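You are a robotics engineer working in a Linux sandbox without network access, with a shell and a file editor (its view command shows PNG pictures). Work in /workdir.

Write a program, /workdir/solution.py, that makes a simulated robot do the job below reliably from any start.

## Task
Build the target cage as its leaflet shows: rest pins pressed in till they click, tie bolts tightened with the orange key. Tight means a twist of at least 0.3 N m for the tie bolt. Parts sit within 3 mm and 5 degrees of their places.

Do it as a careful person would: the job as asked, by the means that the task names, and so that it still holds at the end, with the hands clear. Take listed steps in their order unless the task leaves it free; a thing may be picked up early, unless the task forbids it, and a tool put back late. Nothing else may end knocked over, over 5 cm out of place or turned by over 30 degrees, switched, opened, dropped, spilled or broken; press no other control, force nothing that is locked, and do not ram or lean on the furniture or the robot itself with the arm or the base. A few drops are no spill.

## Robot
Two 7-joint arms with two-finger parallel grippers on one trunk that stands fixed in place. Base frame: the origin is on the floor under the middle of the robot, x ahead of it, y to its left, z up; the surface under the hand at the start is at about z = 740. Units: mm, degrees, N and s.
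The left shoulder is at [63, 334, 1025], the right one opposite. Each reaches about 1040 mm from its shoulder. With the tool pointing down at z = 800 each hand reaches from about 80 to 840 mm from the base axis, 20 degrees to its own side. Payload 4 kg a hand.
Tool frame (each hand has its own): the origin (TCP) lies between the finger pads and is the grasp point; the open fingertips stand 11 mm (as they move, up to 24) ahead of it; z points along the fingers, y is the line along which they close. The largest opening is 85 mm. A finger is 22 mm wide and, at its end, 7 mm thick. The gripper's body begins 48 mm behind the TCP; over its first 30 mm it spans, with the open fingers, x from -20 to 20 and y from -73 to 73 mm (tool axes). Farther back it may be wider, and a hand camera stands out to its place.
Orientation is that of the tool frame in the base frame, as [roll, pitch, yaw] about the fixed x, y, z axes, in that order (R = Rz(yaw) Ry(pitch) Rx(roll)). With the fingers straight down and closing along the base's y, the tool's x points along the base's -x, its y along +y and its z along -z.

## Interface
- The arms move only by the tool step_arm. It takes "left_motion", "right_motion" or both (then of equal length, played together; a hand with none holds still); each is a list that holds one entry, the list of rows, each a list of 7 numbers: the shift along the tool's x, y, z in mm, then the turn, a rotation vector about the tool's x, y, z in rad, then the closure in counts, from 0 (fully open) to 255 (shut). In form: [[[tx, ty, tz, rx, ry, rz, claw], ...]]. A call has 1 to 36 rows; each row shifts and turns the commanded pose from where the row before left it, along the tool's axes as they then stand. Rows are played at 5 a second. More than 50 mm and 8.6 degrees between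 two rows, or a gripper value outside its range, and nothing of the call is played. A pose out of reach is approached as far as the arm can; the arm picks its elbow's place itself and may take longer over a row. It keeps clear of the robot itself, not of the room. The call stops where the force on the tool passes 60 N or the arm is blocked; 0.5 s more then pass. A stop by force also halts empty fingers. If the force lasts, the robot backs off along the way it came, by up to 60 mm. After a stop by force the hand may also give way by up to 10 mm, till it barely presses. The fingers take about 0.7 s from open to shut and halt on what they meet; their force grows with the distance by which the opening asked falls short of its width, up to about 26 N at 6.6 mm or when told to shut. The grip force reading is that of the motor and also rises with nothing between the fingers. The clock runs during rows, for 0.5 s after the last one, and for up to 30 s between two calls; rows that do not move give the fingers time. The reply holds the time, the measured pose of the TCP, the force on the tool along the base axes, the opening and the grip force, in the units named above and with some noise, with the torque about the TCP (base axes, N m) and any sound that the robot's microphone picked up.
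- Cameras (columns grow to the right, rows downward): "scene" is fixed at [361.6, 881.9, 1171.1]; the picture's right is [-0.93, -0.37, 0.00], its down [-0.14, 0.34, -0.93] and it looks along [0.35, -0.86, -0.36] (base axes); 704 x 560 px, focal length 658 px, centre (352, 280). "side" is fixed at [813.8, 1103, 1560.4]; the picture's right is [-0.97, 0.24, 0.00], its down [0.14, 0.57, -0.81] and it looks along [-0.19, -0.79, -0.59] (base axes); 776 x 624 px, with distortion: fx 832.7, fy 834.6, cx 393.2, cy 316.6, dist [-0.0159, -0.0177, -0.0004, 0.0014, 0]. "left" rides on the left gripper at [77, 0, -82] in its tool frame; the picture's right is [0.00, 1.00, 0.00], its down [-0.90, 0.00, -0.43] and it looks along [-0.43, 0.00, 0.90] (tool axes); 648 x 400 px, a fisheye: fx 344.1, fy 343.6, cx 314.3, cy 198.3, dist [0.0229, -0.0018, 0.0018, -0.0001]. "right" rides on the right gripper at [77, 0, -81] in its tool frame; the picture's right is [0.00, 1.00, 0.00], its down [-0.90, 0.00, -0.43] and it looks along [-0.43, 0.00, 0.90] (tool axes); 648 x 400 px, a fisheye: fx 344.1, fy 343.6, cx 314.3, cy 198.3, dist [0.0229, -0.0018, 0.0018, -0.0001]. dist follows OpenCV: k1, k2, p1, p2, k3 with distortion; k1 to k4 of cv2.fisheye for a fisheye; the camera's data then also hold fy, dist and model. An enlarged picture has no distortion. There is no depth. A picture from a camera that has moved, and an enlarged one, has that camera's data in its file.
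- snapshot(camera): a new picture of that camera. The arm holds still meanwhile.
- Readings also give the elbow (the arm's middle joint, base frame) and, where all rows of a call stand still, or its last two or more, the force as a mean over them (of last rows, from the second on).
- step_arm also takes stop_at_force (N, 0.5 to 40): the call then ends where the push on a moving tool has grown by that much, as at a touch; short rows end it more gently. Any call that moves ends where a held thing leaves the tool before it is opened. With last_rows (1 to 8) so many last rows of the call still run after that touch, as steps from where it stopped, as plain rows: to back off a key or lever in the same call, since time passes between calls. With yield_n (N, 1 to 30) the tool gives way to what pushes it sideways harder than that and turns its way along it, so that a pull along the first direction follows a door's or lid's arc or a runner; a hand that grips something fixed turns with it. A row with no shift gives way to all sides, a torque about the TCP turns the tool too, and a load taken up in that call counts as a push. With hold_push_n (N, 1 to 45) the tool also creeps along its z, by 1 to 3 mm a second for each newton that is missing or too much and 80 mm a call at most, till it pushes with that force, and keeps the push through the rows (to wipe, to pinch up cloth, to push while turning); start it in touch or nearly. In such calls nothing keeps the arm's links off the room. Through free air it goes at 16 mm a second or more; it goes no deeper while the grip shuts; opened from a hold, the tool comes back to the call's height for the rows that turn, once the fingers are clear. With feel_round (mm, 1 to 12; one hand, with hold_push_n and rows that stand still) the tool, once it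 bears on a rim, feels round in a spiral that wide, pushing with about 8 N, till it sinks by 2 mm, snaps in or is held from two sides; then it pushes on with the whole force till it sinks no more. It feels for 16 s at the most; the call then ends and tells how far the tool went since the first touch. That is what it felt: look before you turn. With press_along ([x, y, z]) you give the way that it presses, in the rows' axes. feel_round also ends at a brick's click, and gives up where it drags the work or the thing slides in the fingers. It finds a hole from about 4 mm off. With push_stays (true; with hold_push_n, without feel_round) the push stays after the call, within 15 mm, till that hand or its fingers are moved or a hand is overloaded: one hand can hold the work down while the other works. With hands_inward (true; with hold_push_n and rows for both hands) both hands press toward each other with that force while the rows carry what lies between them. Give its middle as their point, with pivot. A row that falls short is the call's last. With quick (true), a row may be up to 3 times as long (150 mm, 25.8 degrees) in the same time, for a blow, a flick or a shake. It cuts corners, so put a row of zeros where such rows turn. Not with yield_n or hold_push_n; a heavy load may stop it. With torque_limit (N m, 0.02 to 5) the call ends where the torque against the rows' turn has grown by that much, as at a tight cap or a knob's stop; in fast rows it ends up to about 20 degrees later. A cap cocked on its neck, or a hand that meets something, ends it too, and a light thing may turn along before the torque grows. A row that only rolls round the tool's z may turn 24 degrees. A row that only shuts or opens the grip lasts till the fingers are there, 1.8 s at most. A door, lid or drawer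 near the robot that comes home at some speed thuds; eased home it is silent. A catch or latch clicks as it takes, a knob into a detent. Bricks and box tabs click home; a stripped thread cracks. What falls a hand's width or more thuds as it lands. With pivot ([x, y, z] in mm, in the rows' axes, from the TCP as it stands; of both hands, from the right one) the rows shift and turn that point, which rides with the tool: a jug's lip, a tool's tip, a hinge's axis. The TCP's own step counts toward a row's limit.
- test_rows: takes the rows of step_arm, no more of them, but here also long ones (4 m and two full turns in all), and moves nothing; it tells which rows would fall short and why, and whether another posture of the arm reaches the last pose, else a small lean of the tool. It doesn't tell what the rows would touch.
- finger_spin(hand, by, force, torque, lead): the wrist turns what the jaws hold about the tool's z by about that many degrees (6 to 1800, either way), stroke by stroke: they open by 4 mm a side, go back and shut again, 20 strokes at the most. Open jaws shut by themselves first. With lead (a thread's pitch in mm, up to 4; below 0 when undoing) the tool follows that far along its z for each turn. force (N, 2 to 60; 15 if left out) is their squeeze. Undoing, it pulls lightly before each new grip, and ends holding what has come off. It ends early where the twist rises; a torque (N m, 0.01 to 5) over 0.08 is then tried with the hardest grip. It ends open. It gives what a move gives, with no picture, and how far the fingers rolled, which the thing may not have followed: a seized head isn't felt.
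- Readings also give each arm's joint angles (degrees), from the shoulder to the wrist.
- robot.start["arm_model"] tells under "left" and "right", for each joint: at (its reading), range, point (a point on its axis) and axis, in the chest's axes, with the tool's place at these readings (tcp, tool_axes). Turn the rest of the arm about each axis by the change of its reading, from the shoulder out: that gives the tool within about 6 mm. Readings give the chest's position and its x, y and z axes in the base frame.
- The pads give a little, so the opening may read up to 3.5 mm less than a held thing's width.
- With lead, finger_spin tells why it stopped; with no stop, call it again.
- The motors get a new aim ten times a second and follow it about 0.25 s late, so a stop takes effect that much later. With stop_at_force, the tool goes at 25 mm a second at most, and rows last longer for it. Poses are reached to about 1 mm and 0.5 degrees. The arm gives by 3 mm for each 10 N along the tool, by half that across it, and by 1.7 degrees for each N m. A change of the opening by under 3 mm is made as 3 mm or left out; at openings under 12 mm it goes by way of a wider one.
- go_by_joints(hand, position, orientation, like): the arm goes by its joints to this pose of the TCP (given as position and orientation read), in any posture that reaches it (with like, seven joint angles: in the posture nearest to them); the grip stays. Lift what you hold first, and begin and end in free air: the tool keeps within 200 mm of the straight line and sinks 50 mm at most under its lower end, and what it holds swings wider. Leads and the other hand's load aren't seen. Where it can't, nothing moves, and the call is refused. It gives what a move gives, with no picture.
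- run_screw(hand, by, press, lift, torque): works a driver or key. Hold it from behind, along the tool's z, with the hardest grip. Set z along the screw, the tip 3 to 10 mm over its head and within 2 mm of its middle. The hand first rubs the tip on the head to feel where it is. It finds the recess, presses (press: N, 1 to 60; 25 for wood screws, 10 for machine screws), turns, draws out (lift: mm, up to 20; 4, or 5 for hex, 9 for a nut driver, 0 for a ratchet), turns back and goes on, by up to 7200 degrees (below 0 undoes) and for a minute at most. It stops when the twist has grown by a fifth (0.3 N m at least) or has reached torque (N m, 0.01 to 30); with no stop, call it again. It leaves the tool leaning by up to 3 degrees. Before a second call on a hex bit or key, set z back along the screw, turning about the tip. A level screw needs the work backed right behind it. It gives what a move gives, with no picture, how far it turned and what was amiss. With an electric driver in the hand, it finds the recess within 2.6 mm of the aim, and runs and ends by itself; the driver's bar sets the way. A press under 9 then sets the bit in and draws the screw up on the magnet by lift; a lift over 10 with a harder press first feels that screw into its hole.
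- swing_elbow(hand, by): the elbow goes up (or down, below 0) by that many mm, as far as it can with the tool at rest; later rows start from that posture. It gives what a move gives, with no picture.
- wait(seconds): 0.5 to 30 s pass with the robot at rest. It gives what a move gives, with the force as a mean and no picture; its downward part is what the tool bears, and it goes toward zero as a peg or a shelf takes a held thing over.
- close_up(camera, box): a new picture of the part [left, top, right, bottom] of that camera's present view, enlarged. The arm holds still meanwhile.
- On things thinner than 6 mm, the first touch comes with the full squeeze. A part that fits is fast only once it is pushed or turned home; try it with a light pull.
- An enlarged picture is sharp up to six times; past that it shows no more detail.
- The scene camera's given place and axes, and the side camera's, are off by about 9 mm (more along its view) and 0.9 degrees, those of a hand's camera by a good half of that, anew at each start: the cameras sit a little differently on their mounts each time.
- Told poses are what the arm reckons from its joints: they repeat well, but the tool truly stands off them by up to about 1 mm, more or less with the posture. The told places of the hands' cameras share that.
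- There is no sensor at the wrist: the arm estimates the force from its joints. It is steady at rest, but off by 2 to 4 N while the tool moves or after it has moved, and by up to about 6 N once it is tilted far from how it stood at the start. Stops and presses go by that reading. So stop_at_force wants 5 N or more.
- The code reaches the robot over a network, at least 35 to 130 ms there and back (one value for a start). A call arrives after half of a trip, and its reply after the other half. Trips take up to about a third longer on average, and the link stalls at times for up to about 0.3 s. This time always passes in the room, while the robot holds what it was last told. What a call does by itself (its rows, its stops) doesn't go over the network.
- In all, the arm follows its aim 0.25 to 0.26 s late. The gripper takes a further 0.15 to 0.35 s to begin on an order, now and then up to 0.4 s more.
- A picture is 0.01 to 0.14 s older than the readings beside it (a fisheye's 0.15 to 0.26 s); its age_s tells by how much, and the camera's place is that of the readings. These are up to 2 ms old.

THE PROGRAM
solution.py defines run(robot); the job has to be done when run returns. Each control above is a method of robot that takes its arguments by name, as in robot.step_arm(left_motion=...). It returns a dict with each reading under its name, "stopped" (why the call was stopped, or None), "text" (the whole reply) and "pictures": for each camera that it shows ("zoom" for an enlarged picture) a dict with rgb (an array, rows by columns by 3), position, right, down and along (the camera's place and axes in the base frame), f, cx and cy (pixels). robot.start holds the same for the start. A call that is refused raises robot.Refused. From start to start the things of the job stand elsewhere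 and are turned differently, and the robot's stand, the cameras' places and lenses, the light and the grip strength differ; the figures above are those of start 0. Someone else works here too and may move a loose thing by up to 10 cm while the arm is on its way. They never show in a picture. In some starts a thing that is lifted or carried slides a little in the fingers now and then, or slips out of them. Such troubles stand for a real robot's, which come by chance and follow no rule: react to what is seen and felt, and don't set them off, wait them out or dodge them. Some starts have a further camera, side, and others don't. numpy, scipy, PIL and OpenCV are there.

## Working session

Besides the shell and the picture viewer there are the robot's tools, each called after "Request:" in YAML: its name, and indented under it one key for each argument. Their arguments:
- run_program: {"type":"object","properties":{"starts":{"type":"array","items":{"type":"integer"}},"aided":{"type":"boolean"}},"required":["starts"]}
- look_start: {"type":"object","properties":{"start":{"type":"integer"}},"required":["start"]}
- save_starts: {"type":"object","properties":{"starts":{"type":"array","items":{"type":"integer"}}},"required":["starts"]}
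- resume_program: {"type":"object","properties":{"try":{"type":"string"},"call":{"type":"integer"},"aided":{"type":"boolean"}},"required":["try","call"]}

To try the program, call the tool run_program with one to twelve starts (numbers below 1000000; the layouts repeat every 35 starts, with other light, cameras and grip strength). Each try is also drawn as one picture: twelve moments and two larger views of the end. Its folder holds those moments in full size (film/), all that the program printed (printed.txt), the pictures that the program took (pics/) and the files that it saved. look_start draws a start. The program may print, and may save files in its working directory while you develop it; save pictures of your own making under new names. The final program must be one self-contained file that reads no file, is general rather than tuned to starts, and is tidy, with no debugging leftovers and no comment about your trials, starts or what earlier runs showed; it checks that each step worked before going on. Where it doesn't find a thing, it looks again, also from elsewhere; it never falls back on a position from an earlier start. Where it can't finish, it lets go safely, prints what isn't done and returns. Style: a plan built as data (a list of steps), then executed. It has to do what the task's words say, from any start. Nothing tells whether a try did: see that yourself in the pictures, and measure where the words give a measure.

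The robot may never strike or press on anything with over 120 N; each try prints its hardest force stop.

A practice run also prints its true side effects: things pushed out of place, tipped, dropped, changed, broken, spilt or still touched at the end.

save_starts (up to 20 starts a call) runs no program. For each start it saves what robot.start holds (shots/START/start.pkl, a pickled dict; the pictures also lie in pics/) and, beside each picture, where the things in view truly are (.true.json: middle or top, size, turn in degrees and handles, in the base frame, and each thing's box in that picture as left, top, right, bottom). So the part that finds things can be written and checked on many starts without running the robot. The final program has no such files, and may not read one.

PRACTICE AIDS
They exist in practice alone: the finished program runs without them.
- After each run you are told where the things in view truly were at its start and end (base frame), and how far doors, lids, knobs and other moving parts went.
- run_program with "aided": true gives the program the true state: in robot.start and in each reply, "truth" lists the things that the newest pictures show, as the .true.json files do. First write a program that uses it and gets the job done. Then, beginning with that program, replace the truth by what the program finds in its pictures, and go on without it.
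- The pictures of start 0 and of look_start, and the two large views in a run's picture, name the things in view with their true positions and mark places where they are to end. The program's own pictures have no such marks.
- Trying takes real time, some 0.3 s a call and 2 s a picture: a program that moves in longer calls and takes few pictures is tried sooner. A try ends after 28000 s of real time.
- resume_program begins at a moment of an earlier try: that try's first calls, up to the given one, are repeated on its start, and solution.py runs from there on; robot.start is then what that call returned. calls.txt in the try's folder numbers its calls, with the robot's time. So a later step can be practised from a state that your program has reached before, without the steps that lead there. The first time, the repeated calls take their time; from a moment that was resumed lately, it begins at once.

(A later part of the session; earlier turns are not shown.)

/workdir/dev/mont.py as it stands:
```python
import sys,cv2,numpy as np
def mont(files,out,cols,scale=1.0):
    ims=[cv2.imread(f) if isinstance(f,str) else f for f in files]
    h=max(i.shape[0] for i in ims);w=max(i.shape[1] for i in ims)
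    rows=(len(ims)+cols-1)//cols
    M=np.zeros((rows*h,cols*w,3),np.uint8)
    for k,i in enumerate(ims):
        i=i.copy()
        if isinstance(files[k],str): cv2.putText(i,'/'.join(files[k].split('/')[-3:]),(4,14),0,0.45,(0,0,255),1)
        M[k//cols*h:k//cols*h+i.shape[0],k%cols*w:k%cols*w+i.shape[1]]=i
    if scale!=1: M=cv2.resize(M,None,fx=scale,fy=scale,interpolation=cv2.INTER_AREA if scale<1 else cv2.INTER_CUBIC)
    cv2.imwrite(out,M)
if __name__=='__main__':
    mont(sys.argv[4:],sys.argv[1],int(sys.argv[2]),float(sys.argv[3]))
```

View /workdir/v/m1.png

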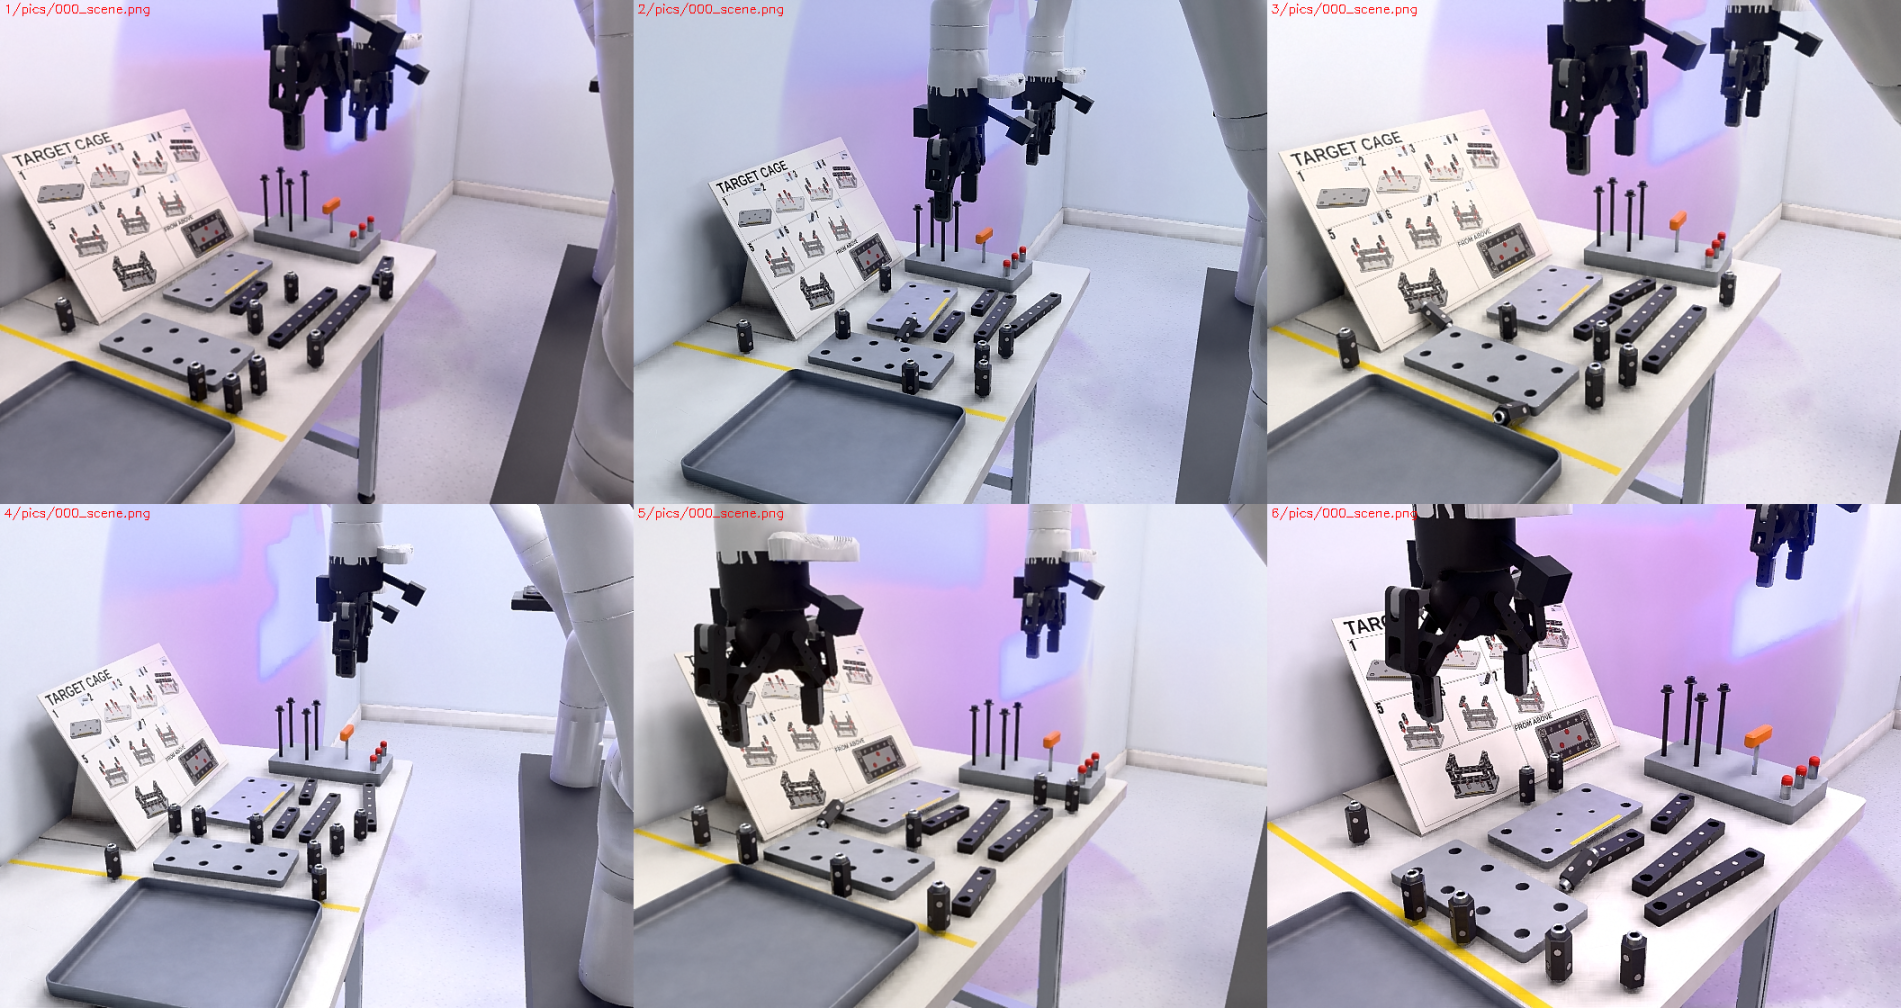

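```bash
cd /workdir; python3 dev/mont.py v/m1.png 5 0.55 shots/{7,8,9,10,11,12,13,14,15,16,17,18,19,20,21}/pics/000_scene.png;python3 dev/mont.py v/m2.png 5 0.55 shots/{22,23,24,25,26,27,28,29,30,31,32,33,34}/pics/000_scene.png
python3 -c "
import json,glob,pickle,numpy as np
for s in range(35):
    T={}
    for f in glob.glob(f'shots/{s}/pics/*.true.json'):
        for t in json.load(open(f))['things']:
            T[(t['name'],tuple(t['centre']))]=t
    L=list(T.values())
    p=[t for t in L if 'plate' in t['name']][0]
    b=[t for t in L if 'bolt' in t['name']]
    po=[t for t in L if 'post' in t['name']]
    print(s,p['centre'],p['yaw'],'bolts',len(b),b[0]['centre'][:2],b[0]['yaw'],'posts',len(po),[(t['tilt'],t['centre'][2]) for t in po if t['tilt'] or t['centre'][2]!=770], set((t['name'],tuple(t['size'])) for t in L)-{('cage base plate',(200,110,14)),('hexagon post',(25,22,59)),('long cage bar',(186,24,16)),('short cage bar',(98,24,16)),('tie bolt',(21,21,141))}, [(t['tilt'],t['centre'][2]) for t in L if 'bar' in t['name'] and (t['tilt'] or t['centre'][2]!=748)])
"
```

```text
0 [682.0, 91.0, 747.0] -93.0 bolts 3 [616.0, -59.0] -89.0 posts 8 [(90, 751.0), (90, 751.0)] set() []
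1 [715.0, 14.0, 747.0] -90.0 bolts 3 [687.0, -197.0] -90.0 posts 8 [] set() []
2 [665.0, -17.0, 747.0] -87.0 bolts 3 [686.0, -208.0] -95.0 posts 8 [(65, 760.0), (0, 776.0)] set() []
3 [693.0, 63.0, 747.0] -85.0 bolts 3 [644.0, -126.0] -83.0 posts 8 [(63, 760.0), (64, 760.0)] set() []
4 [676.0, -50.0, 747.0] -95.0 bolts 3 [614.0, -235.0] -95.0 posts 8 [] set() []
5 [693.0, 123.0, 747.0] -96.0 bolts 3 [595.0, -70.0] -87.0 posts 8 [(69, 759.0)] set() []
6 [626.0, 92.0, 747.0] -90.0 bolts 3 [569.0, -137.0] -91.0 posts 8 [(67, 759.0)] set() []
7 [567.0, -38.0, 747.0] -89.0 bolts 3 [533.0, -195.0] -86.0 posts 8 [] set() []
8 [701.0, -18.0, 747.0] -87.0 bolts 3 [669.0, -165.0] -90.0 posts 8 [] set() []
9 [654.0, -92.0, 747.0] -81.0 bolts 3 [625.0, -287.0] -90.0 posts 8 [(63, 760.0)] set() []
10 [701.0, 122.0, 747.0] 178.0 bolts 3 [698.0, -147.0] -93.0 posts 8 [] set() []
11 [670.0, -46.0, 747.0] -91.0 bolts 3 [613.0, -213.0] -85.0 posts 8 [(0, 776.0), (90, 751.0)] set() []
12 [545.0, -524.0, 747.0] -136.0 bolts 3 [380.0, -618.0] -134.0 posts 8 [] set() []
13 [701.0, 65.0, 747.0] 92.0 bolts 3 [676.0, -104.0] -86.0 posts 8 [] set() []
14 [638.0, 84.0, 747.0] -94.0 bolts 3 [644.0, -79.0] -91.0 posts 8 [(90, 751.0)] set() []
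15 [686.0, -28.0, 747.0] -92.0 bolts 3 [676.0, -227.0] -88.0 posts 8 [(64, 760.0)] set() []
16 [583.0, -88.0, 747.0] -90.0 bolts 3 [533.0, -256.0] -90.0 posts 8 [(0, 776.0)] set() []
17 [678.0, 70.0, 747.0] -90.0 bolts 3 [599.0, -131.0] -89.0 posts 8 [(90, 751.0), (66, 759.0), (64, 760.0)] set() []
18 [671.0, -41.0, 747.0] -88.0 bolts 3 [700.0, -214.0] -90.0 posts 8 [(77, 756.0), (90, 751.0)] set() []
19 [649.0, 1.0, 747.0] -90.0 bolts 3 [609.0, -184.0] -97.0 posts 8 [] set() []
20 [678.0, -30.0, 747.0] -90.0 bolts 3 [672.0, -232.0] -90.0 posts 8 [(64, 760.0)] set() []
21 [646.0, -29.0, 747.0] -88.0 bolts 3 [628.0, -224.0] -89.0 posts 8 [(90, 751.0)] set() []
22 [680.0, -98.0, 747.0] -87.0 bolts 3 [589.0, -251.0] -91.0 posts 8 [] set() []
23 [667.0, -30.0, 747.0] -95.0 bolts 3 [581.0, -236.0] -87.0 posts 8 [] set() []
24 [711.0, 55.0, 747.0] -89.0 bolts 3 [651.0, -121.0] -87.0 posts 8 [(90, 751.0), (77, 756.0), (90, 751.0)] set() []
25 [596.0, 7.0, 747.0] 82.0 bolts 3 [539.0, -151.0] -84.0 posts 8 [(0, 776.0), (78, 755.0)] set() []
26 [718.0, 42.0, 747.0] -86.0 bolts 3 [692.0, -127.0] -87.0 posts 8 [(90, 751.0)] set() []
27 [624.0, 1.0, 747.0] -97.0 bolts 3 [618.0, -234.0] -93.0 posts 8 [] set() []
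28 [693.0, 7.0, 747.0] -81.0 bolts 3 [690.0, -164.0] -89.0 posts 8 [(69, 760.0), (0, 776.0)] set() []
29 [668.0, 50.0, 747.0] 93.0 bolts 3 [606.0, -137.0] -86.0 posts 8 [] set() []
30 [624.0, -76.0, 747.0] -98.0 bolts 3 [608.0, -285.0] -86.0 posts 8 [(67, 759.0)] set() []
31 [631.0, -35.0, 747.0] -76.0 bolts 3 [633.0, -218.0] -89.0 posts 8 [(0, 776.0), (65, 759.0)] set() []
32 [641.0, -59.0, 747.0] -97.0 bolts 3 [562.0, -233.0] -87.0 posts 8 [(90, 751.0), (0, 776.0)] set() []
33 [638.0, 102.0, 747.0] -86.0 bolts 3 [646.0, -68.0] -89.0 posts 8 [(0, 776.0), (0, 776.0), (90, 751.0)] set() []
34 [561.0, -470.0, 747.0] -131.0 bolts 3 [442.0, -595.0] -124.0 posts 8 [(90, 751.0)] set() []
```

View /workdir/v/m1.png

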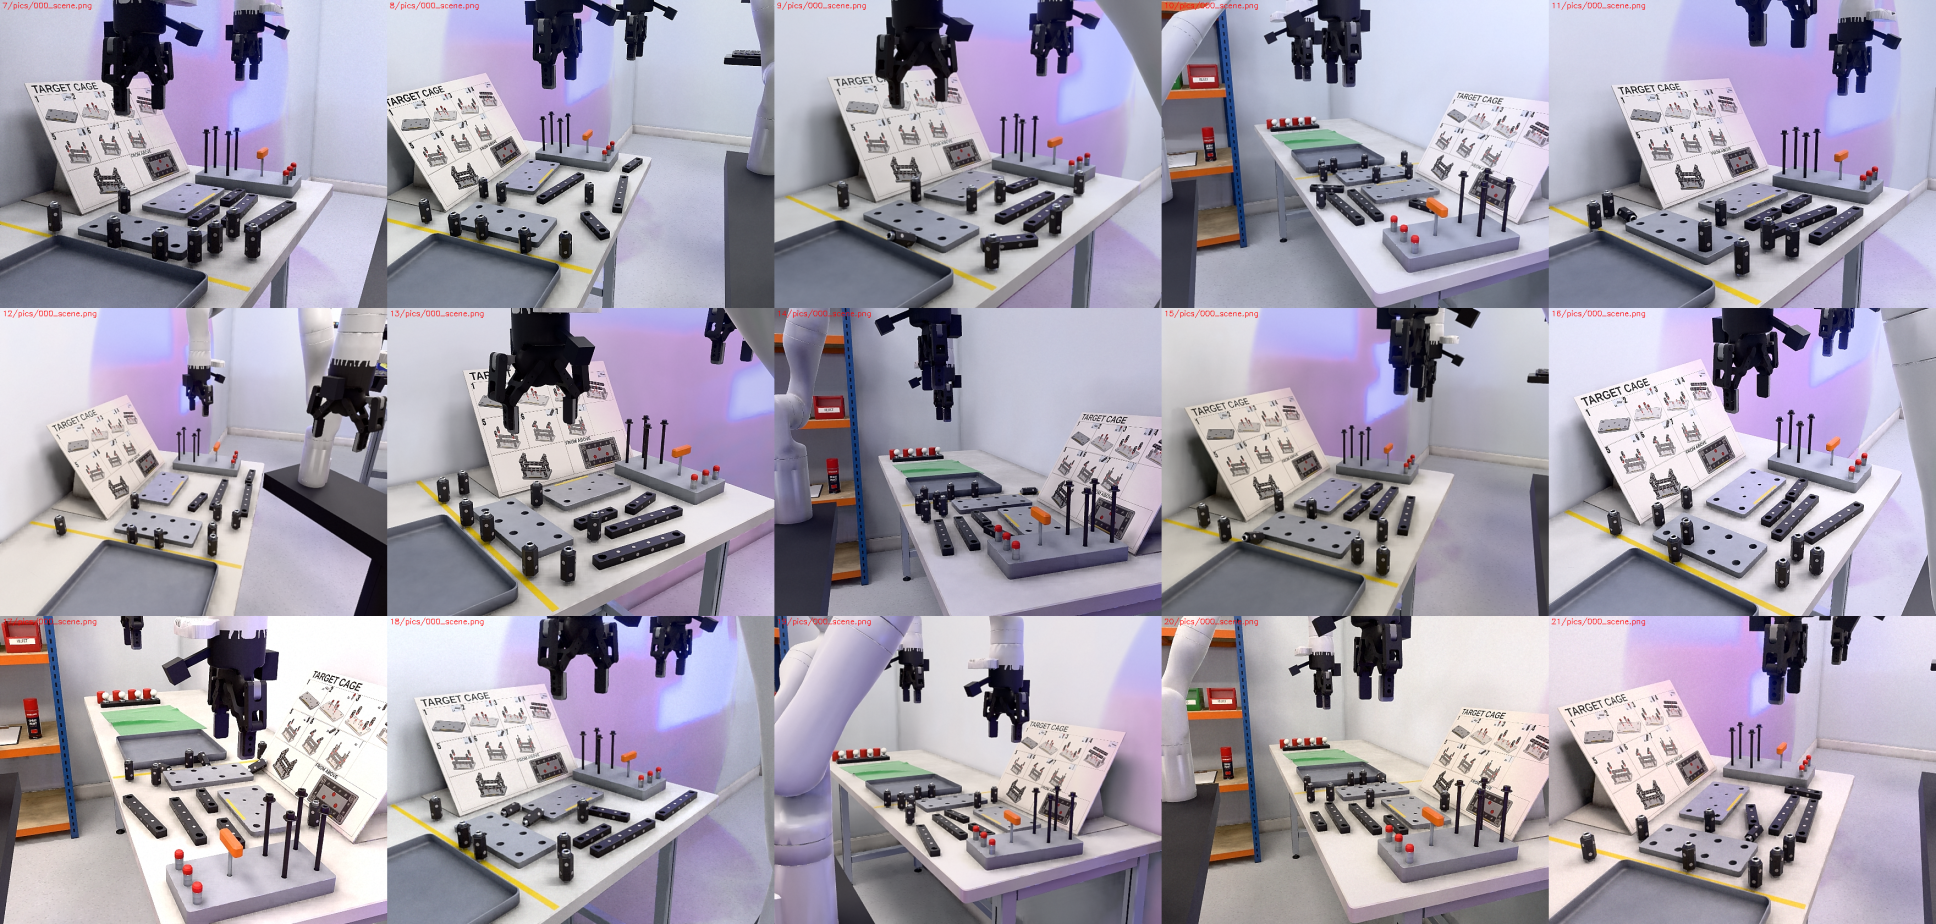

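View /workdir/v/m2.png

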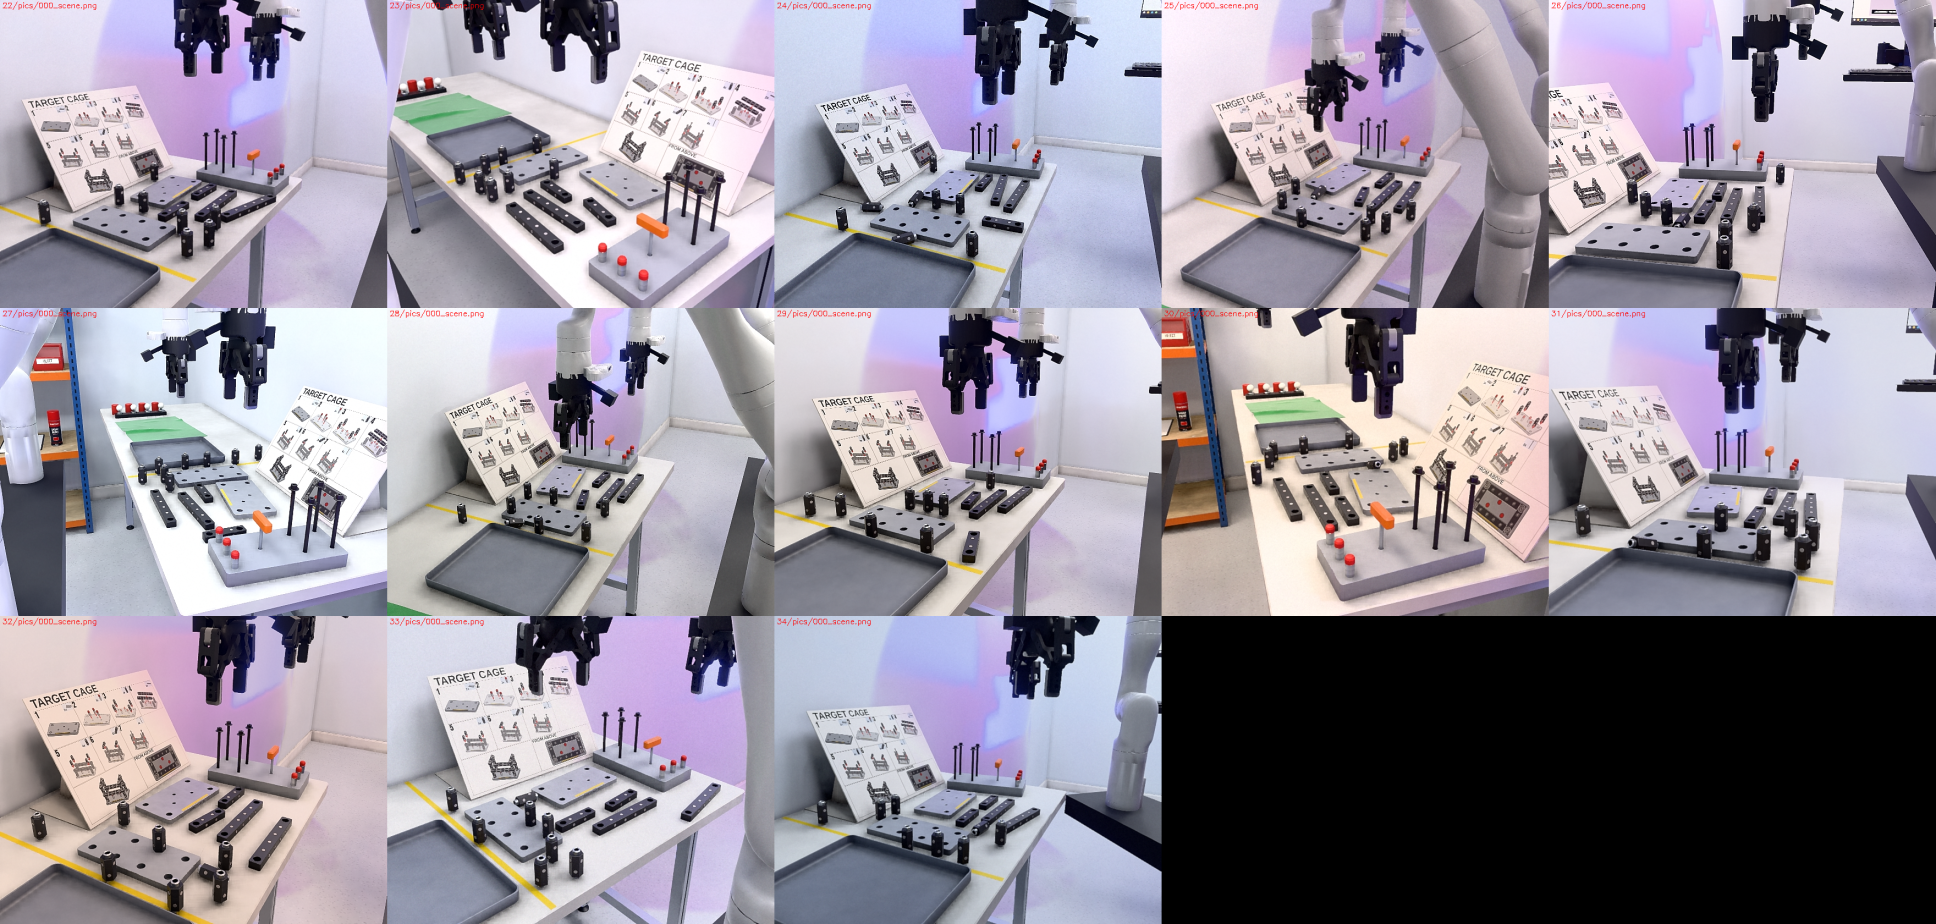

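```bash
cd /workdir; cat > dev/lib0.py <<'E'
import numpy as np, cv2, pickle, time
from scipy.spatial.transform import Rotation as Rot
def rpy(o): return Rot.from_euler('xyz',o,degrees=True).as_matrix()
def down(yaw,tilt=0):
    return Rot.from_euler('z',yaw,degrees=True).as_matrix()@Rot.from_euler('y',-tilt,degrees=True).as_matrix()@np.diag([-1.,1,-1])
class A:
    def __init__(s,robot):
        s.r=robot; s.last=robot.start; s.claw={'left':0,'right':0}; s.n=0
    def pose(s,h): return np.array(s.last[h+'_position'],float),rpy(s.last[h+'_orientation'])
    def rows(s,h,p,R,step=40,ang=8,claw=None):
        p0,R0=s.pose(h); p=np.array(p,float)
        if R is None: R=R0
        if claw is not None: s.claw[h]=claw
        rv=Rot.from_matrix(R0.T@R).as_rotvec()
        n=max(1,int(np.ceil(max(np.linalg.norm(p-p0)/step,np.degrees(np.linalg.norm(rv))/ang))))
        out=[];Rk=R0
        for k in range(n):
            out.append([*map(float,Rk.T@((p-p0)/n)),*map(float,rv/n),s.claw[h]]);Rk=Rk@Rot.from_rotvec(rv/n).as_matrix()
        return out
    def go(s,h,p,R=None,step=40,ang=8,claw=None,**kw):
        rows=s.rows(h,p,R,step,ang,claw)
        for i in range(0,len(rows),36):
            t=time.time()
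            s.last=s.r.step_arm(**{h+'_motion':[rows[i:i+36]]},**kw)
            print('go',h,np.round(p,1),'->',s.last[h+'_position'],s.last[h+'_orientation'],s.last[h+'_force'],s.last[h+'_grip_width'],s.last['stopped'],'t',s.last['t'],list(s.last.get('pictures',{})),round(time.time()-t,1))
            if s.last['stopped']: break
        return s.last
    def save(s,name,pic):
        pickle.dump(pic,open(name+'.pkl','wb')); cv2.imwrite(name+'.png',pic['rgb'][...,::-1])
    def snap(s,cam,name):
        r=s.r.snapshot(camera=cam); s.save(name,r['pictures'][cam]); return r
    def zoom(s,cam,box,name):
        r=s.r.close_up(camera=cam,box=box); s.save(name,r['pictures']['zoom']); 
        print(name,{k:(v if k!='rgb' else v.shape) for k,v in r['pictures']['zoom'].items()})
        return r
E
cat dev/lib0.py > solution.py; cat >> solution.py <<'E'
def run(robot):
    a=A(robot)
    print(robot.start.get('truth'))
    print([m for m in dir(robot) if not m.startswith('_')])
    r=a.go('left',[620,150,1000],down(0,25))
    print(r['text']); print(r.keys())
    r=a.snap('left','leaf')
    print(r['text'])
    r=a.zoom('left',[160,0,480,300],'leafz')
    print(r['text'])
    for i,(x,y) in enumerate([(170,20),(310,20),(170,120),(310,120),(170,200),(310,200)]):
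        a.zoom('left',[x,y,x+160,y+110],'leafz%d'%i)
E
```

```text
(no output)
```

Request:
run_program:
  starts: [0]
  aided: true

```text
start 0: the program ran to its end; ended at 4 s after 9 calls; force stops 0; side effects: none; picture: runs/003_start0/film.png
truly, at the start (base frame, mm): cage base plate middle [682.0, 91.0, 747.0], turned -93.0 degrees; hexagon post middle [519.0, 254.0, 770.0], turned 64.0 degrees; hexagon post middle [672.0, 238.0, 770.0], turned -144.0 degrees; hexagon post middle [497.0, 368.0, 770.0], turned 132.0 degrees; hexagon post middle [565.0, 256.0, 751.0], turned -15.0 degrees; hexagon post middle [754.0, 235.0, 751.0], turned 163.0 degrees; hexagon post middle [473.0, 304.0, 770.0], turned 91.0 degrees; hexagon post middle [884.0, 370.0, 770.0], turned -4.0 degrees; hexagon post middle [811.0, 442.0, 770.0], turned -180.0 degrees; long cage bar middle [451.0, 137.0, 748.0], turned -102.0 degrees; short cage bar middle [583.0, 69.0, 748.0], turned -96.0 degrees; long cage bar middle [522.0, 128.0, 748.0], turned -95.0 degrees; short cage bar middle [591.0, 193.0, 748.0], turned -94.0 degrees; tie bolt middle [616.0, -59.0, 814.0], turned -89.0 degrees; tie bolt middle [618.0, -123.0, 814.0], turned -89.0 degrees; tie bolt middle [676.0, -57.0, 814.0], turned -89.0 degrees
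truly, at the end (base frame, mm): cage base plate middle [682.0, 91.0, 747.0], turned -93.0 degrees; hexagon post middle [519.0, 254.0, 770.0], turned 64.0 degrees; hexagon post middle [672.0, 238.0, 770.0], turned -144.0 degrees; hexagon post middle [497.0, 368.0, 770.0], turned 132.0 degrees; hexagon post middle [565.0, 256.0, 751.0], turned -15.0 degrees; hexagon post middle [754.0, 235.0, 751.0], turned 163.0 degrees; hexagon post middle [473.0, 304.0, 770.0], turned 91.0 degrees; hexagon post middle [884.0, 370.0, 770.0], turned -4.0 degrees; hexagon post middle [811.0, 442.0, 770.0], turned -180.0 degrees; long cage bar middle [451.0, 137.0, 748.0], turned -102.0 degrees; short cage bar middle [583.0, 69.0, 748.0], turned -96.0 degrees; long cage bar middle [522.0, 128.0, 748.0], turned -95.0 degrees; short cage bar middle [591.0, 193.0, 748.0], turned -94.0 degrees; tie bolt middle [616.0, -59.0, 814.0], turned -89.0 degrees; tie bolt middle [618.0, -123.0, 814.0], turned -89.0 degrees; tie bolt middle [676.0, -57.0, 814.0], turned -89.0 degrees
_elbow: [214.0, -268.1, 1411.1]
left joints allow a turn about the tool's z of: [360.0, -20.0]
chest position: [-0.0, -0.3, 1024.9]
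chest axes: [[1.0, 0.0, 0.0], [0.0, 1.0, 0.0], [0.0, 0.0, 1.0]]
dict_keys(['stopped', 'text', 't', 'left_position', 'left_orientation', 'left_force', 'left_torque', 'left_grip_width', 'left_finger_force', 'left_joint angles', 'left_elbow', 'right_position', 'right_orientation', 'right_force', 'right_torque', 'right_grip_width', 'right_finger_force', 'right_joint angles', 'right_elbow', "left joints allow a turn about the tool's z of", 'chest position', 'chest axes', 'truth', 'pictures'])
taken
leafz {'position': array([ 515.7,  149. , 1041. ]), 'right': array([-4.8e-03,  1.0e+00, -7.0e-04]), 'down': array([0.6384, 0.0036, 0.7697]), 'along': array([ 0.7697,  0.0032, -0.6384]), 'f': 574.2, 'cx': 310.3, 'cy': 431.6, 'age_s': 0.153, 'rgb': (648, 648, 3)}
1.67 times; it has an f, cx and cy of its own
leafz0 {'position': array([ 515.7,  149.2, 1041. ]), 'right': array([-0.0047,  1.    , -0.0012]), 'down': array([0.6384, 0.004 , 0.7697]), 'along': array([ 0.7697,  0.0028, -0.6384]), 'f': 1203.7, 'cx': 587.6, 'cy': 808.9, 'age_s': 0.166, 'rgb': (648, 648, 3)}
leafz1 {'position': array([ 515.7,  149.4, 1040.9]), 'right': array([-0.0045,  1.    , -0.0014]), 'down': array([0.6382, 0.0039, 0.7698]), 'along': array([ 0.7698,  0.0026, -0.6382]), 'f': 1185.0, 'cx': 16.2, 'cy': 805.0, 'age_s': 0.173, 'rgb': (648, 648, 3)}
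leafz2 {'position': array([ 515.7,  149.5, 1040.9]), 'right': array([-0.0046,  1.    , -0.0015]), 'down': array([0.6382, 0.004 , 0.7698]), 'along': array([ 0.7698,  0.0026, -0.6382]), 'f': 1300.8, 'cx': 587.4, 'cy': 419.8, 'age_s': 0.179, 'rgb': (648, 648, 3)}
leafz3 {'position': array([ 515.7,  149.5, 1040.9]), 'right': array([-0.0046,  1.    , -0.0016]), 'down': array([0.6382, 0.0041, 0.7698]), 'along': array([ 0.7698,  0.0026, -0.6382]), 'f': 1283.5, 'cx': 15.9, 'cy': 419.6, 'age_s': 0.182, 'rgb': (648, 648, 3)}
leafz4 {'position': array([ 515.7,  149.6, 1041. ]), 'right': array([-0.0046,  1.    , -0.0016]), 'down': array([0.6382, 0.0042, 0.7698]), 'along': array([ 0.7699,  0.0026, -0.6382]), 'f': 1276.8, 'cx': 587.4, 'cy': 93.1, 'age_s': 0.165, 'rgb': (648, 648, 3)}
leafz5 {'position': array([ 515.7,  149.5, 1041. ]), 'right': array([-0.0046,  1.    , -0.0016]), 'down': array([0.6382, 0.0041, 0.7698]), 'along': array([ 0.7699,  0.0025, -0.6382]), 'f': 1259.0, 'cx': 16.2, 'cy': 93.8, 'age_s': 0.171, 'rgb': (648, 648, 3)}
```

```bash
cd /workdir; ls -R runs/003_start0 | head -70; head -c 6000 runs/003_start0/printed.txt | tail -c 2600; cat runs/003_start0/calls.txt
```

```text
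runs/003_start0:
calls.txt
film
film.png
leaf.pkl
leaf.png
leafz.pkl
leafz.png
leafz0.pkl
leafz0.png
leafz1.pkl
leafz1.png
leafz2.pkl
leafz2.png
leafz3.pkl
leafz3.png
leafz4.pkl
leafz4.png
leafz5.pkl
leafz5.png
pics
printed.txt
solution.py

runs/003_start0/film:
00_0s.png
01_0s.png
02_0s.png
03_0s.png
04_0s.png
05_0s.png
06_4s.png
07_4s.png
08_4s.png
09_4s.png
10_4s.png
11_4s.png

runs/003_start0/pics:
000_left.json
000_left.png
000_right.json
000_right.png
000_scene.json
000_scene.png
000_side.json
000_side.png
002_left.json
002_left.png
003_zoom.json
003_zoom.png
004_zoom.json
004_zoom.png
005_zoom.json
005_zoom.png
006_zoom.json
006_zoom.png
007_zoom.json
007_zoom.png
008_zoom.json
008_zoom.png
009_zoom.json
009_zoom.png
: 85.3
right_finger_force: 0.0
right_joint angles: [23.8, 23.5, -16.0, 69.4, 6.3, 88.0, 141.2]
right_elbow: [214.0, -268.1, 1411.1]
left joints allow a turn about the tool's z of: [360.0, -20.0]
chest position: [-0.0, -0.3, 1024.9]
chest axes: [[1.0, 0.0, 0.0], [0.0, 1.0, 0.0], [0.0, 0.0, 1.0]]
dict_keys(['stopped', 'text', 't', 'left_position', 'left_orientation', 'left_force', 'left_torque', 'left_grip_width', 'left_finger_force', 'left_joint angles', 'left_elbow', 'right_position', 'right_orientation', 'right_force', 'right_torque', 'right_grip_width', 'right_finger_force', 'right_joint angles', 'right_elbow', "left joints allow a turn about the tool's z of", 'chest position', 'chest axes', 'truth', 'pictures'])
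taken
leafz {'position': array([ 515.7,  149. , 1041. ]), 'right': array([-4.8e-03,  1.0e+00, -7.0e-04]), 'down': array([0.6384, 0.0036, 0.7697]), 'along': array([ 0.7697,  0.0032, -0.6384]), 'f': 574.2, 'cx': 310.3, 'cy': 431.6, 'age_s': 0.153, 'rgb': (648, 648, 3)}
1.67 times; it has an f, cx and cy of its own
leafz0 {'position': array([ 515.7,  149.2, 1041. ]), 'right': array([-0.0047,  1.    , -0.0012]), 'down': array([0.6384, 0.004 , 0.7697]), 'along': array([ 0.7697,  0.0028, -0.6384]), 'f': 1203.7, 'cx': 587.6, 'cy': 808.9, 'age_s': 0.166, 'rgb': (648, 648, 3)}
leafz1 {'position': array([ 515.7,  149.4, 1040.9]), 'right': array([-0.0045,  1.    , -0.0014]), 'down': array([0.6382, 0.0039, 0.7698]), 'along': array([ 0.7698,  0.0026, -0.6382]), 'f': 1185.0, 'cx': 16.2, 'cy': 805.0, 'age_s': 0.173, 'rgb': (648, 648, 3)}
leafz2 {'position': array([ 515.7,  149.5, 1040.9]), 'right': array([-0.0046,  1.    , -0.0015]), 'down': array([0.6382, 0.004 , 0.7698]), 'along': array([ 0.7698,  0.0026, -0.6382]), 'f': 1300.8, 'cx': 587.4, 'cy': 419.8, 'age_s': 0.179, 'rgb': (648, 648, 3)}
leafz3 {'position': array([ 515.7,  149.5, 1040.9]), 'right': array([-0.0046,  1.    , -0.0016]), 'down': array([0.6382, 0.0041, 0.7698]), 'along': array([ 0.7698,  0.0026, -0.6382]), 'f': 1283.5, 'cx': 15.9, 'cy': 419.6, 'age_s': 0.182, 'rgb': (648, 648, 3)}
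leafz4 {'position': array([ 515.7,  149.6, 1041. ]), 'right': array([-0.0046,  1.    , -0.0016]), 'down': array([0.6382, 0.0042, 0.7698]), 'along': array([ 0.7699,  0.0026, -0.6382]), 'f': 1276.8, 'cx': 587.4, 'cy': 93.1, 'age_s': 0.165, 'rgb': (648, 648, 3)}
leafz5 {'position': array([ 515.7,  149.5, 1041. ]), 'right': array([-0.0046,  1.    , -0.0016]), 'down': array([0.6382, 0.0041, 0.7698]), 'along': array([ 0.7699,  0.0025, -0.6382]), 'f': 1259.0, 'cx': 16.2, 'cy': 93.8, 'age_s': 0.171, 'rgb': (648, 648, 3)}
1 2.2 s step_arm
2 2.4 s snapshot
3 2.5 s close_up
4 2.7 s close_up
5 2.8 s close_up
6 3.0 s close_up
7 3.1 s close_up
8 3.3 s close_up
9 3.5 s close_up
```

```bash
cd /workdir; R=runs/003_start0; python3 dev/mont.py v/m1.png 3 1 $R/leafz.png $R/leafz0.png $R/leafz1.png  $R/leaf.png $R/leafz2.png $R/leafz3.png
```

```text
(no output)
```

View /workdir/v/m1.png

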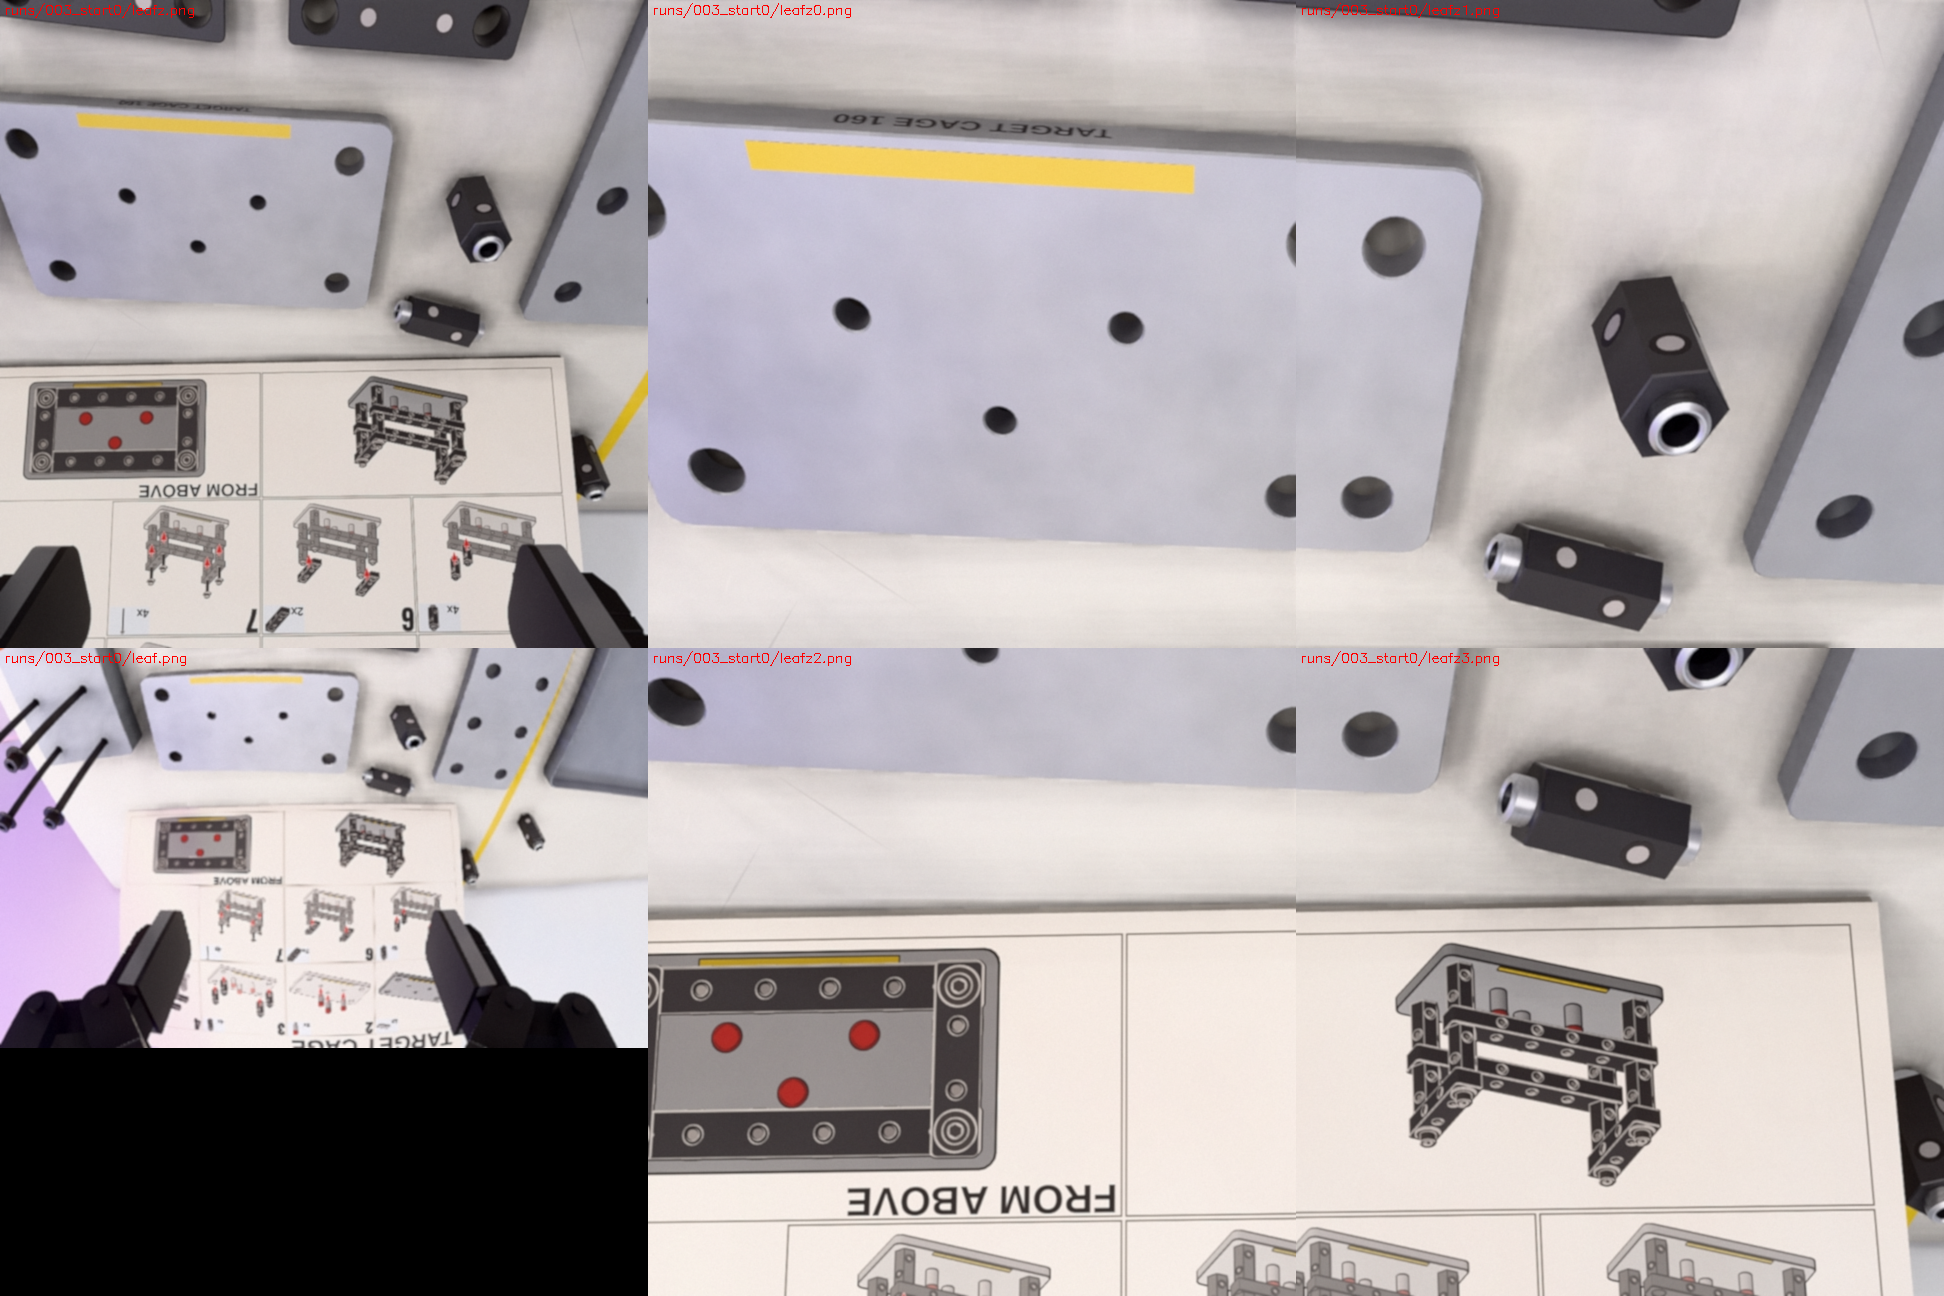

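```bash
cd /workdir; cat >> dev/lib0.py <<'E'
def proj(pic,P):
    P=np.atleast_2d(np.array(P,float))-pic['position']
    x,y,z=P@pic['right'],P@pic['down'],P@pic['along']
    if pic.get('model')=='fisheye':
        r=np.hypot(x,y)+1e-9; th=np.arctan2(r,z); k=pic['dist']
        d=th*(1+k[0]*th**2+k[1]*th**4+k[2]*th**6+k[3]*th**8)
        return np.stack([pic['cx']+pic['f']*d*x/r,pic['cy']+pic['fy']*d*y/r],-1)
    return np.stack([pic['cx']+pic['f']*x/z,pic['cy']+pic.get('fy',pic['f'])*y/z],-1)
def zoomat(a,h,P,half,name):
    p,R=a.pose(h); m=a.r.start['pictures'][h]
    p0=np.array(a.r.start[h+'_position']);R0=rpy(a.r.start[h+'_orientation'])
    D=R@R0.T
    c=dict(m); c['position']=p+D@(m['position']-p0)
    for k in('right','down','along'): c[k]=D@m[k]
    u,v=proj(c,P)[0]
    u=np.clip(u,half,648-half);v=np.clip(v,half,400-half)
    return a.zoom(h,[int(u-half),int(v-half),int(u+half),int(v+half)],name)
E
cat dev/lib0.py > solution.py; cat >> solution.py <<'E'
def run(robot):
    a=A(robot)
    r=a.go('left',[640,130,1050],down(0,50))
    r=a.snap('left','leaf')
    for i,(x,y) in enumerate([(200,90),(300,90),(200,160),(300,160),(250,160),(350,160)]):
        a.zoom('left',[x,y,x+120,y+120],'leafz%d'%i)
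    r=a.go('left',[560,300,900],down(0,10))
    a.snap('left','posts')
    zoomat(a,'left',[565,256,751],50,'p1')
    zoomat(a,'left',[672,238,770],45,'p2')
    zoomat(a,'left',[754,235,751],40,'p3')
    zoomat(a,'left',[519,254,770],60,'p4')
    zoomat(a,'left',[591,193,750],70,'p5')
    r=a.go('left',[480,400,1050],down(0,0))
    r=a.go('right',[430,-90,900],down(0,30))
    a.snap('right','rack')
    zoomat(a,'right',[470,-90,790],70,'r1')
    zoomat(a,'right',[545,-90,820],70,'r2')
    zoomat(a,'right',[616,-59,870],40,'r3')
    r=a.go('right',[640,-90,980],down(0,0))
    a.snap('right','rack2')
    zoomat(a,'right',[616,-59,880],40,'r4')
    zoomat(a,'right',[545,-90,820],70,'r5')
    for cam,b,n in (('scene',[470,240,560,330],'s1'),('scene',[370,200,470,300],'s2'),('scene',[380,390,490,500],'s3')):
        a.zoom(cam,b,n)
E
```

```text
(no output)
```

Request:
run_program:
  starts: [0]

```text
start 0: the program ran to its end; ended at 14 s after 28 calls; force stops 0; side effects: none; picture: runs/004_start0/film.png
truly, at the start (base frame, mm): cage base plate middle [682.0, 91.0, 747.0], turned -93.0 degrees; hexagon post middle [519.0, 254.0, 770.0], turned 64.0 degrees; hexagon post middle [672.0, 238.0, 770.0], turned -144.0 degrees; hexagon post middle [497.0, 368.0, 770.0], turned 132.0 degrees; hexagon post middle [565.0, 256.0, 751.0], turned -15.0 degrees; hexagon post middle [754.0, 235.0, 751.0], turned 163.0 degrees; hexagon post middle [473.0, 304.0, 770.0], turned 91.0 degrees; hexagon post middle [884.0, 370.0, 770.0], turned -4.0 degrees; hexagon post middle [811.0, 442.0, 770.0], turned -180.0 degrees; long cage bar middle [451.0, 137.0, 748.0], turned -102.0 degrees; short cage bar middle [583.0, 69.0, 748.0], turned -96.0 degrees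; long cage bar middle [522.0, 128.0, 748.0], turned -95.0 degrees; short cage bar middle [591.0, 193.0, 748.0], turned -94.0 degrees; tie bolt middle [616.0, -59.0, 814.0], turned -89.0 degrees; tie bolt middle [618.0, -123.0, 814.0], turned -89.0 degrees; tie bolt middle [676.0, -57.0, 814.0], turned -89.0 degrees
truly, at the end (base frame, mm): cage base plate middle [682.0, 91.0, 747.0], turned -93.0 degrees; hexagon post middle [519.0, 254.0, 770.0], turned 64.0 degrees; hexagon post middle [672.0, 238.0, 770.0], turned -144.0 degrees; hexagon post middle [497.0, 368.0, 770.0], turned 132.0 degrees; hexagon post middle [565.0, 256.0, 751.0], turned -15.0 degrees; hexagon post middle [754.0, 235.0, 751.0], turned 163.0 degrees; hexagon post middle [473.0, 304.0, 770.0], turned 91.0 degrees; hexagon post middle [884.0, 370.0, 770.0], turned -4.0 degrees; hexagon post middle [811.0, 442.0, 770.0], turned -180.0 degrees; long cage bar middle [451.0, 137.0, 748.0], turned -102.0 degrees; short cage bar middle [583.0, 69.0, 748.0], turned -96.0 degrees; long cage bar middle [522.0, 128.0, 748.0], turned -95.0 degrees; short cage bar middle [591.0, 193.0, 748.0], turned -94.0 degrees; tie bolt middle [616.0, -59.0, 814.0], turned -89.0 degrees; tie bolt middle [618.0, -123.0, 814.0], turned -89.0 degrees; tie bolt middle [676.0, -57.0, 814.0], turned -89.0 degrees
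ay([ 0.5819, -0.0012, -0.8133]), 'f': 1263.4, 'cx': 913.7, 'cy': 487.5, 'age_s': 0.162, 'rgb': (648, 648, 3)}
go left [ 480  400 1050] -> [480.8, 400.3, 1049.3] [180.0, 0.1, -179.8] [1.8, 0.2, 0.8] 85.3 None t 7.6 [] 1.0
go right [430 -90 900] -> [429.9, -90.0, 900.3] [180.0, 29.7, 179.7] [-0.6, 1.1, -0.8] 85.3 None t 9.7 [] 1.3
r1 {'position': array([321.7, -90.2, 932.9]), 'right': array([0.0031, 1.    , 0.0018]), 'down': array([ 0.5705, -0.0033,  0.8213]), 'along': array([ 0.8213, -0.0015, -0.5705]), 'f': 1504.6, 'cx': 320.5, 'cy': 581.6, 'age_s': 0.179, 'rgb': (648, 648, 3)}
r2 {'position': array([321.8, -90.2, 932.9]), 'right': array([0.003 , 1.    , 0.0018]), 'down': array([ 0.5704, -0.0033,  0.8214]), 'along': array([ 0.8214, -0.0015, -0.5705]), 'f': 1514.0, 'cx': 320.5, 'cy': 100.6, 'age_s': 0.185, 'rgb': (648, 648, 3)}
r3 {'position': array([321.8, -90.2, 932.9]), 'right': array([0.0031, 1.    , 0.0018]), 'down': array([ 0.5705, -0.0033,  0.8214]), 'along': array([ 0.8214, -0.0015, -0.5705]), 'f': 2298.6, 'cx': 44.0, 'cy': -656.4, 'age_s': 0.192, 'rgb': (648, 648, 3)}
go right [640 -90 980] -> [639.3, -89.1, 981.9] [179.7, 0.2, -179.5] [-0.9, -0.3, -1.2] 85.3 None t 12.6 [] 1.7
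r4 {'position': array([ 561.6,  -90.6, 1062.1]), 'right': array([-0.0092,  1.    ,  0.0031]), 'down': array([0.9005, 0.007 , 0.4348]), 'along': array([ 0.4347,  0.0068, -0.9006]), 'f': 2417.3, 'cx': -69.3, 'cy': 721.8, 'age_s': 0.179, 'rgb': (648, 648, 3)}
r5 {'position': array([ 561.6,  -90.6, 1061.7]), 'right': array([-0.0096,  1.    ,  0.0024]), 'down': array([0.9004, 0.0075, 0.435 ]), 'along': array([ 0.435 ,  0.0064, -0.9004]), 'f': 1339.3, 'cx': 325.3, 'cy': 877.0, 'age_s': 0.205, 'rgb': (648, 648, 3)}
s1 {'position': array([ 361.6,  881.9, 1171.1]), 'right': array([-0.9274, -0.3742,  0.    ]), 'down': array([-0.1357,  0.3362, -0.932 ]), 'along': array([ 0.3487, -0.8643, -0.3625]), 'f': 4092.5, 'cx': -662.2, 'cy': 248.9, 'age_s': 0.05, 'rgb': (560, 704, 3)}
s2 {'position': array([ 361.6,  881.9, 1171.1]), 'right': array([-0.9274, -0.3742,  0.    ]), 'down': array([-0.1357,  0.3362, -0.932 ]), 'along': array([ 0.3487, -0.8643, -0.3625]), 'f': 3683.2, 'cx': -28.8, 'cy': 448.0, 'age_s': 0.043, 'rgb': (560, 704, 3)}
s3 {'position': array([ 361.6,  881.9, 1171.1]), 'right': array([-0.9274, -0.3742,  0.    ]), 'down': array([-0.1357,  0.3362, -0.932 ]), 'along': array([ 0.3487, -0.8643, -0.3625]), 'f': 3348.4, 'cx': -70.5, 'cy': -560.0, 'age_s': 0.026, 'rgb': (560, 704, 3)}
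```

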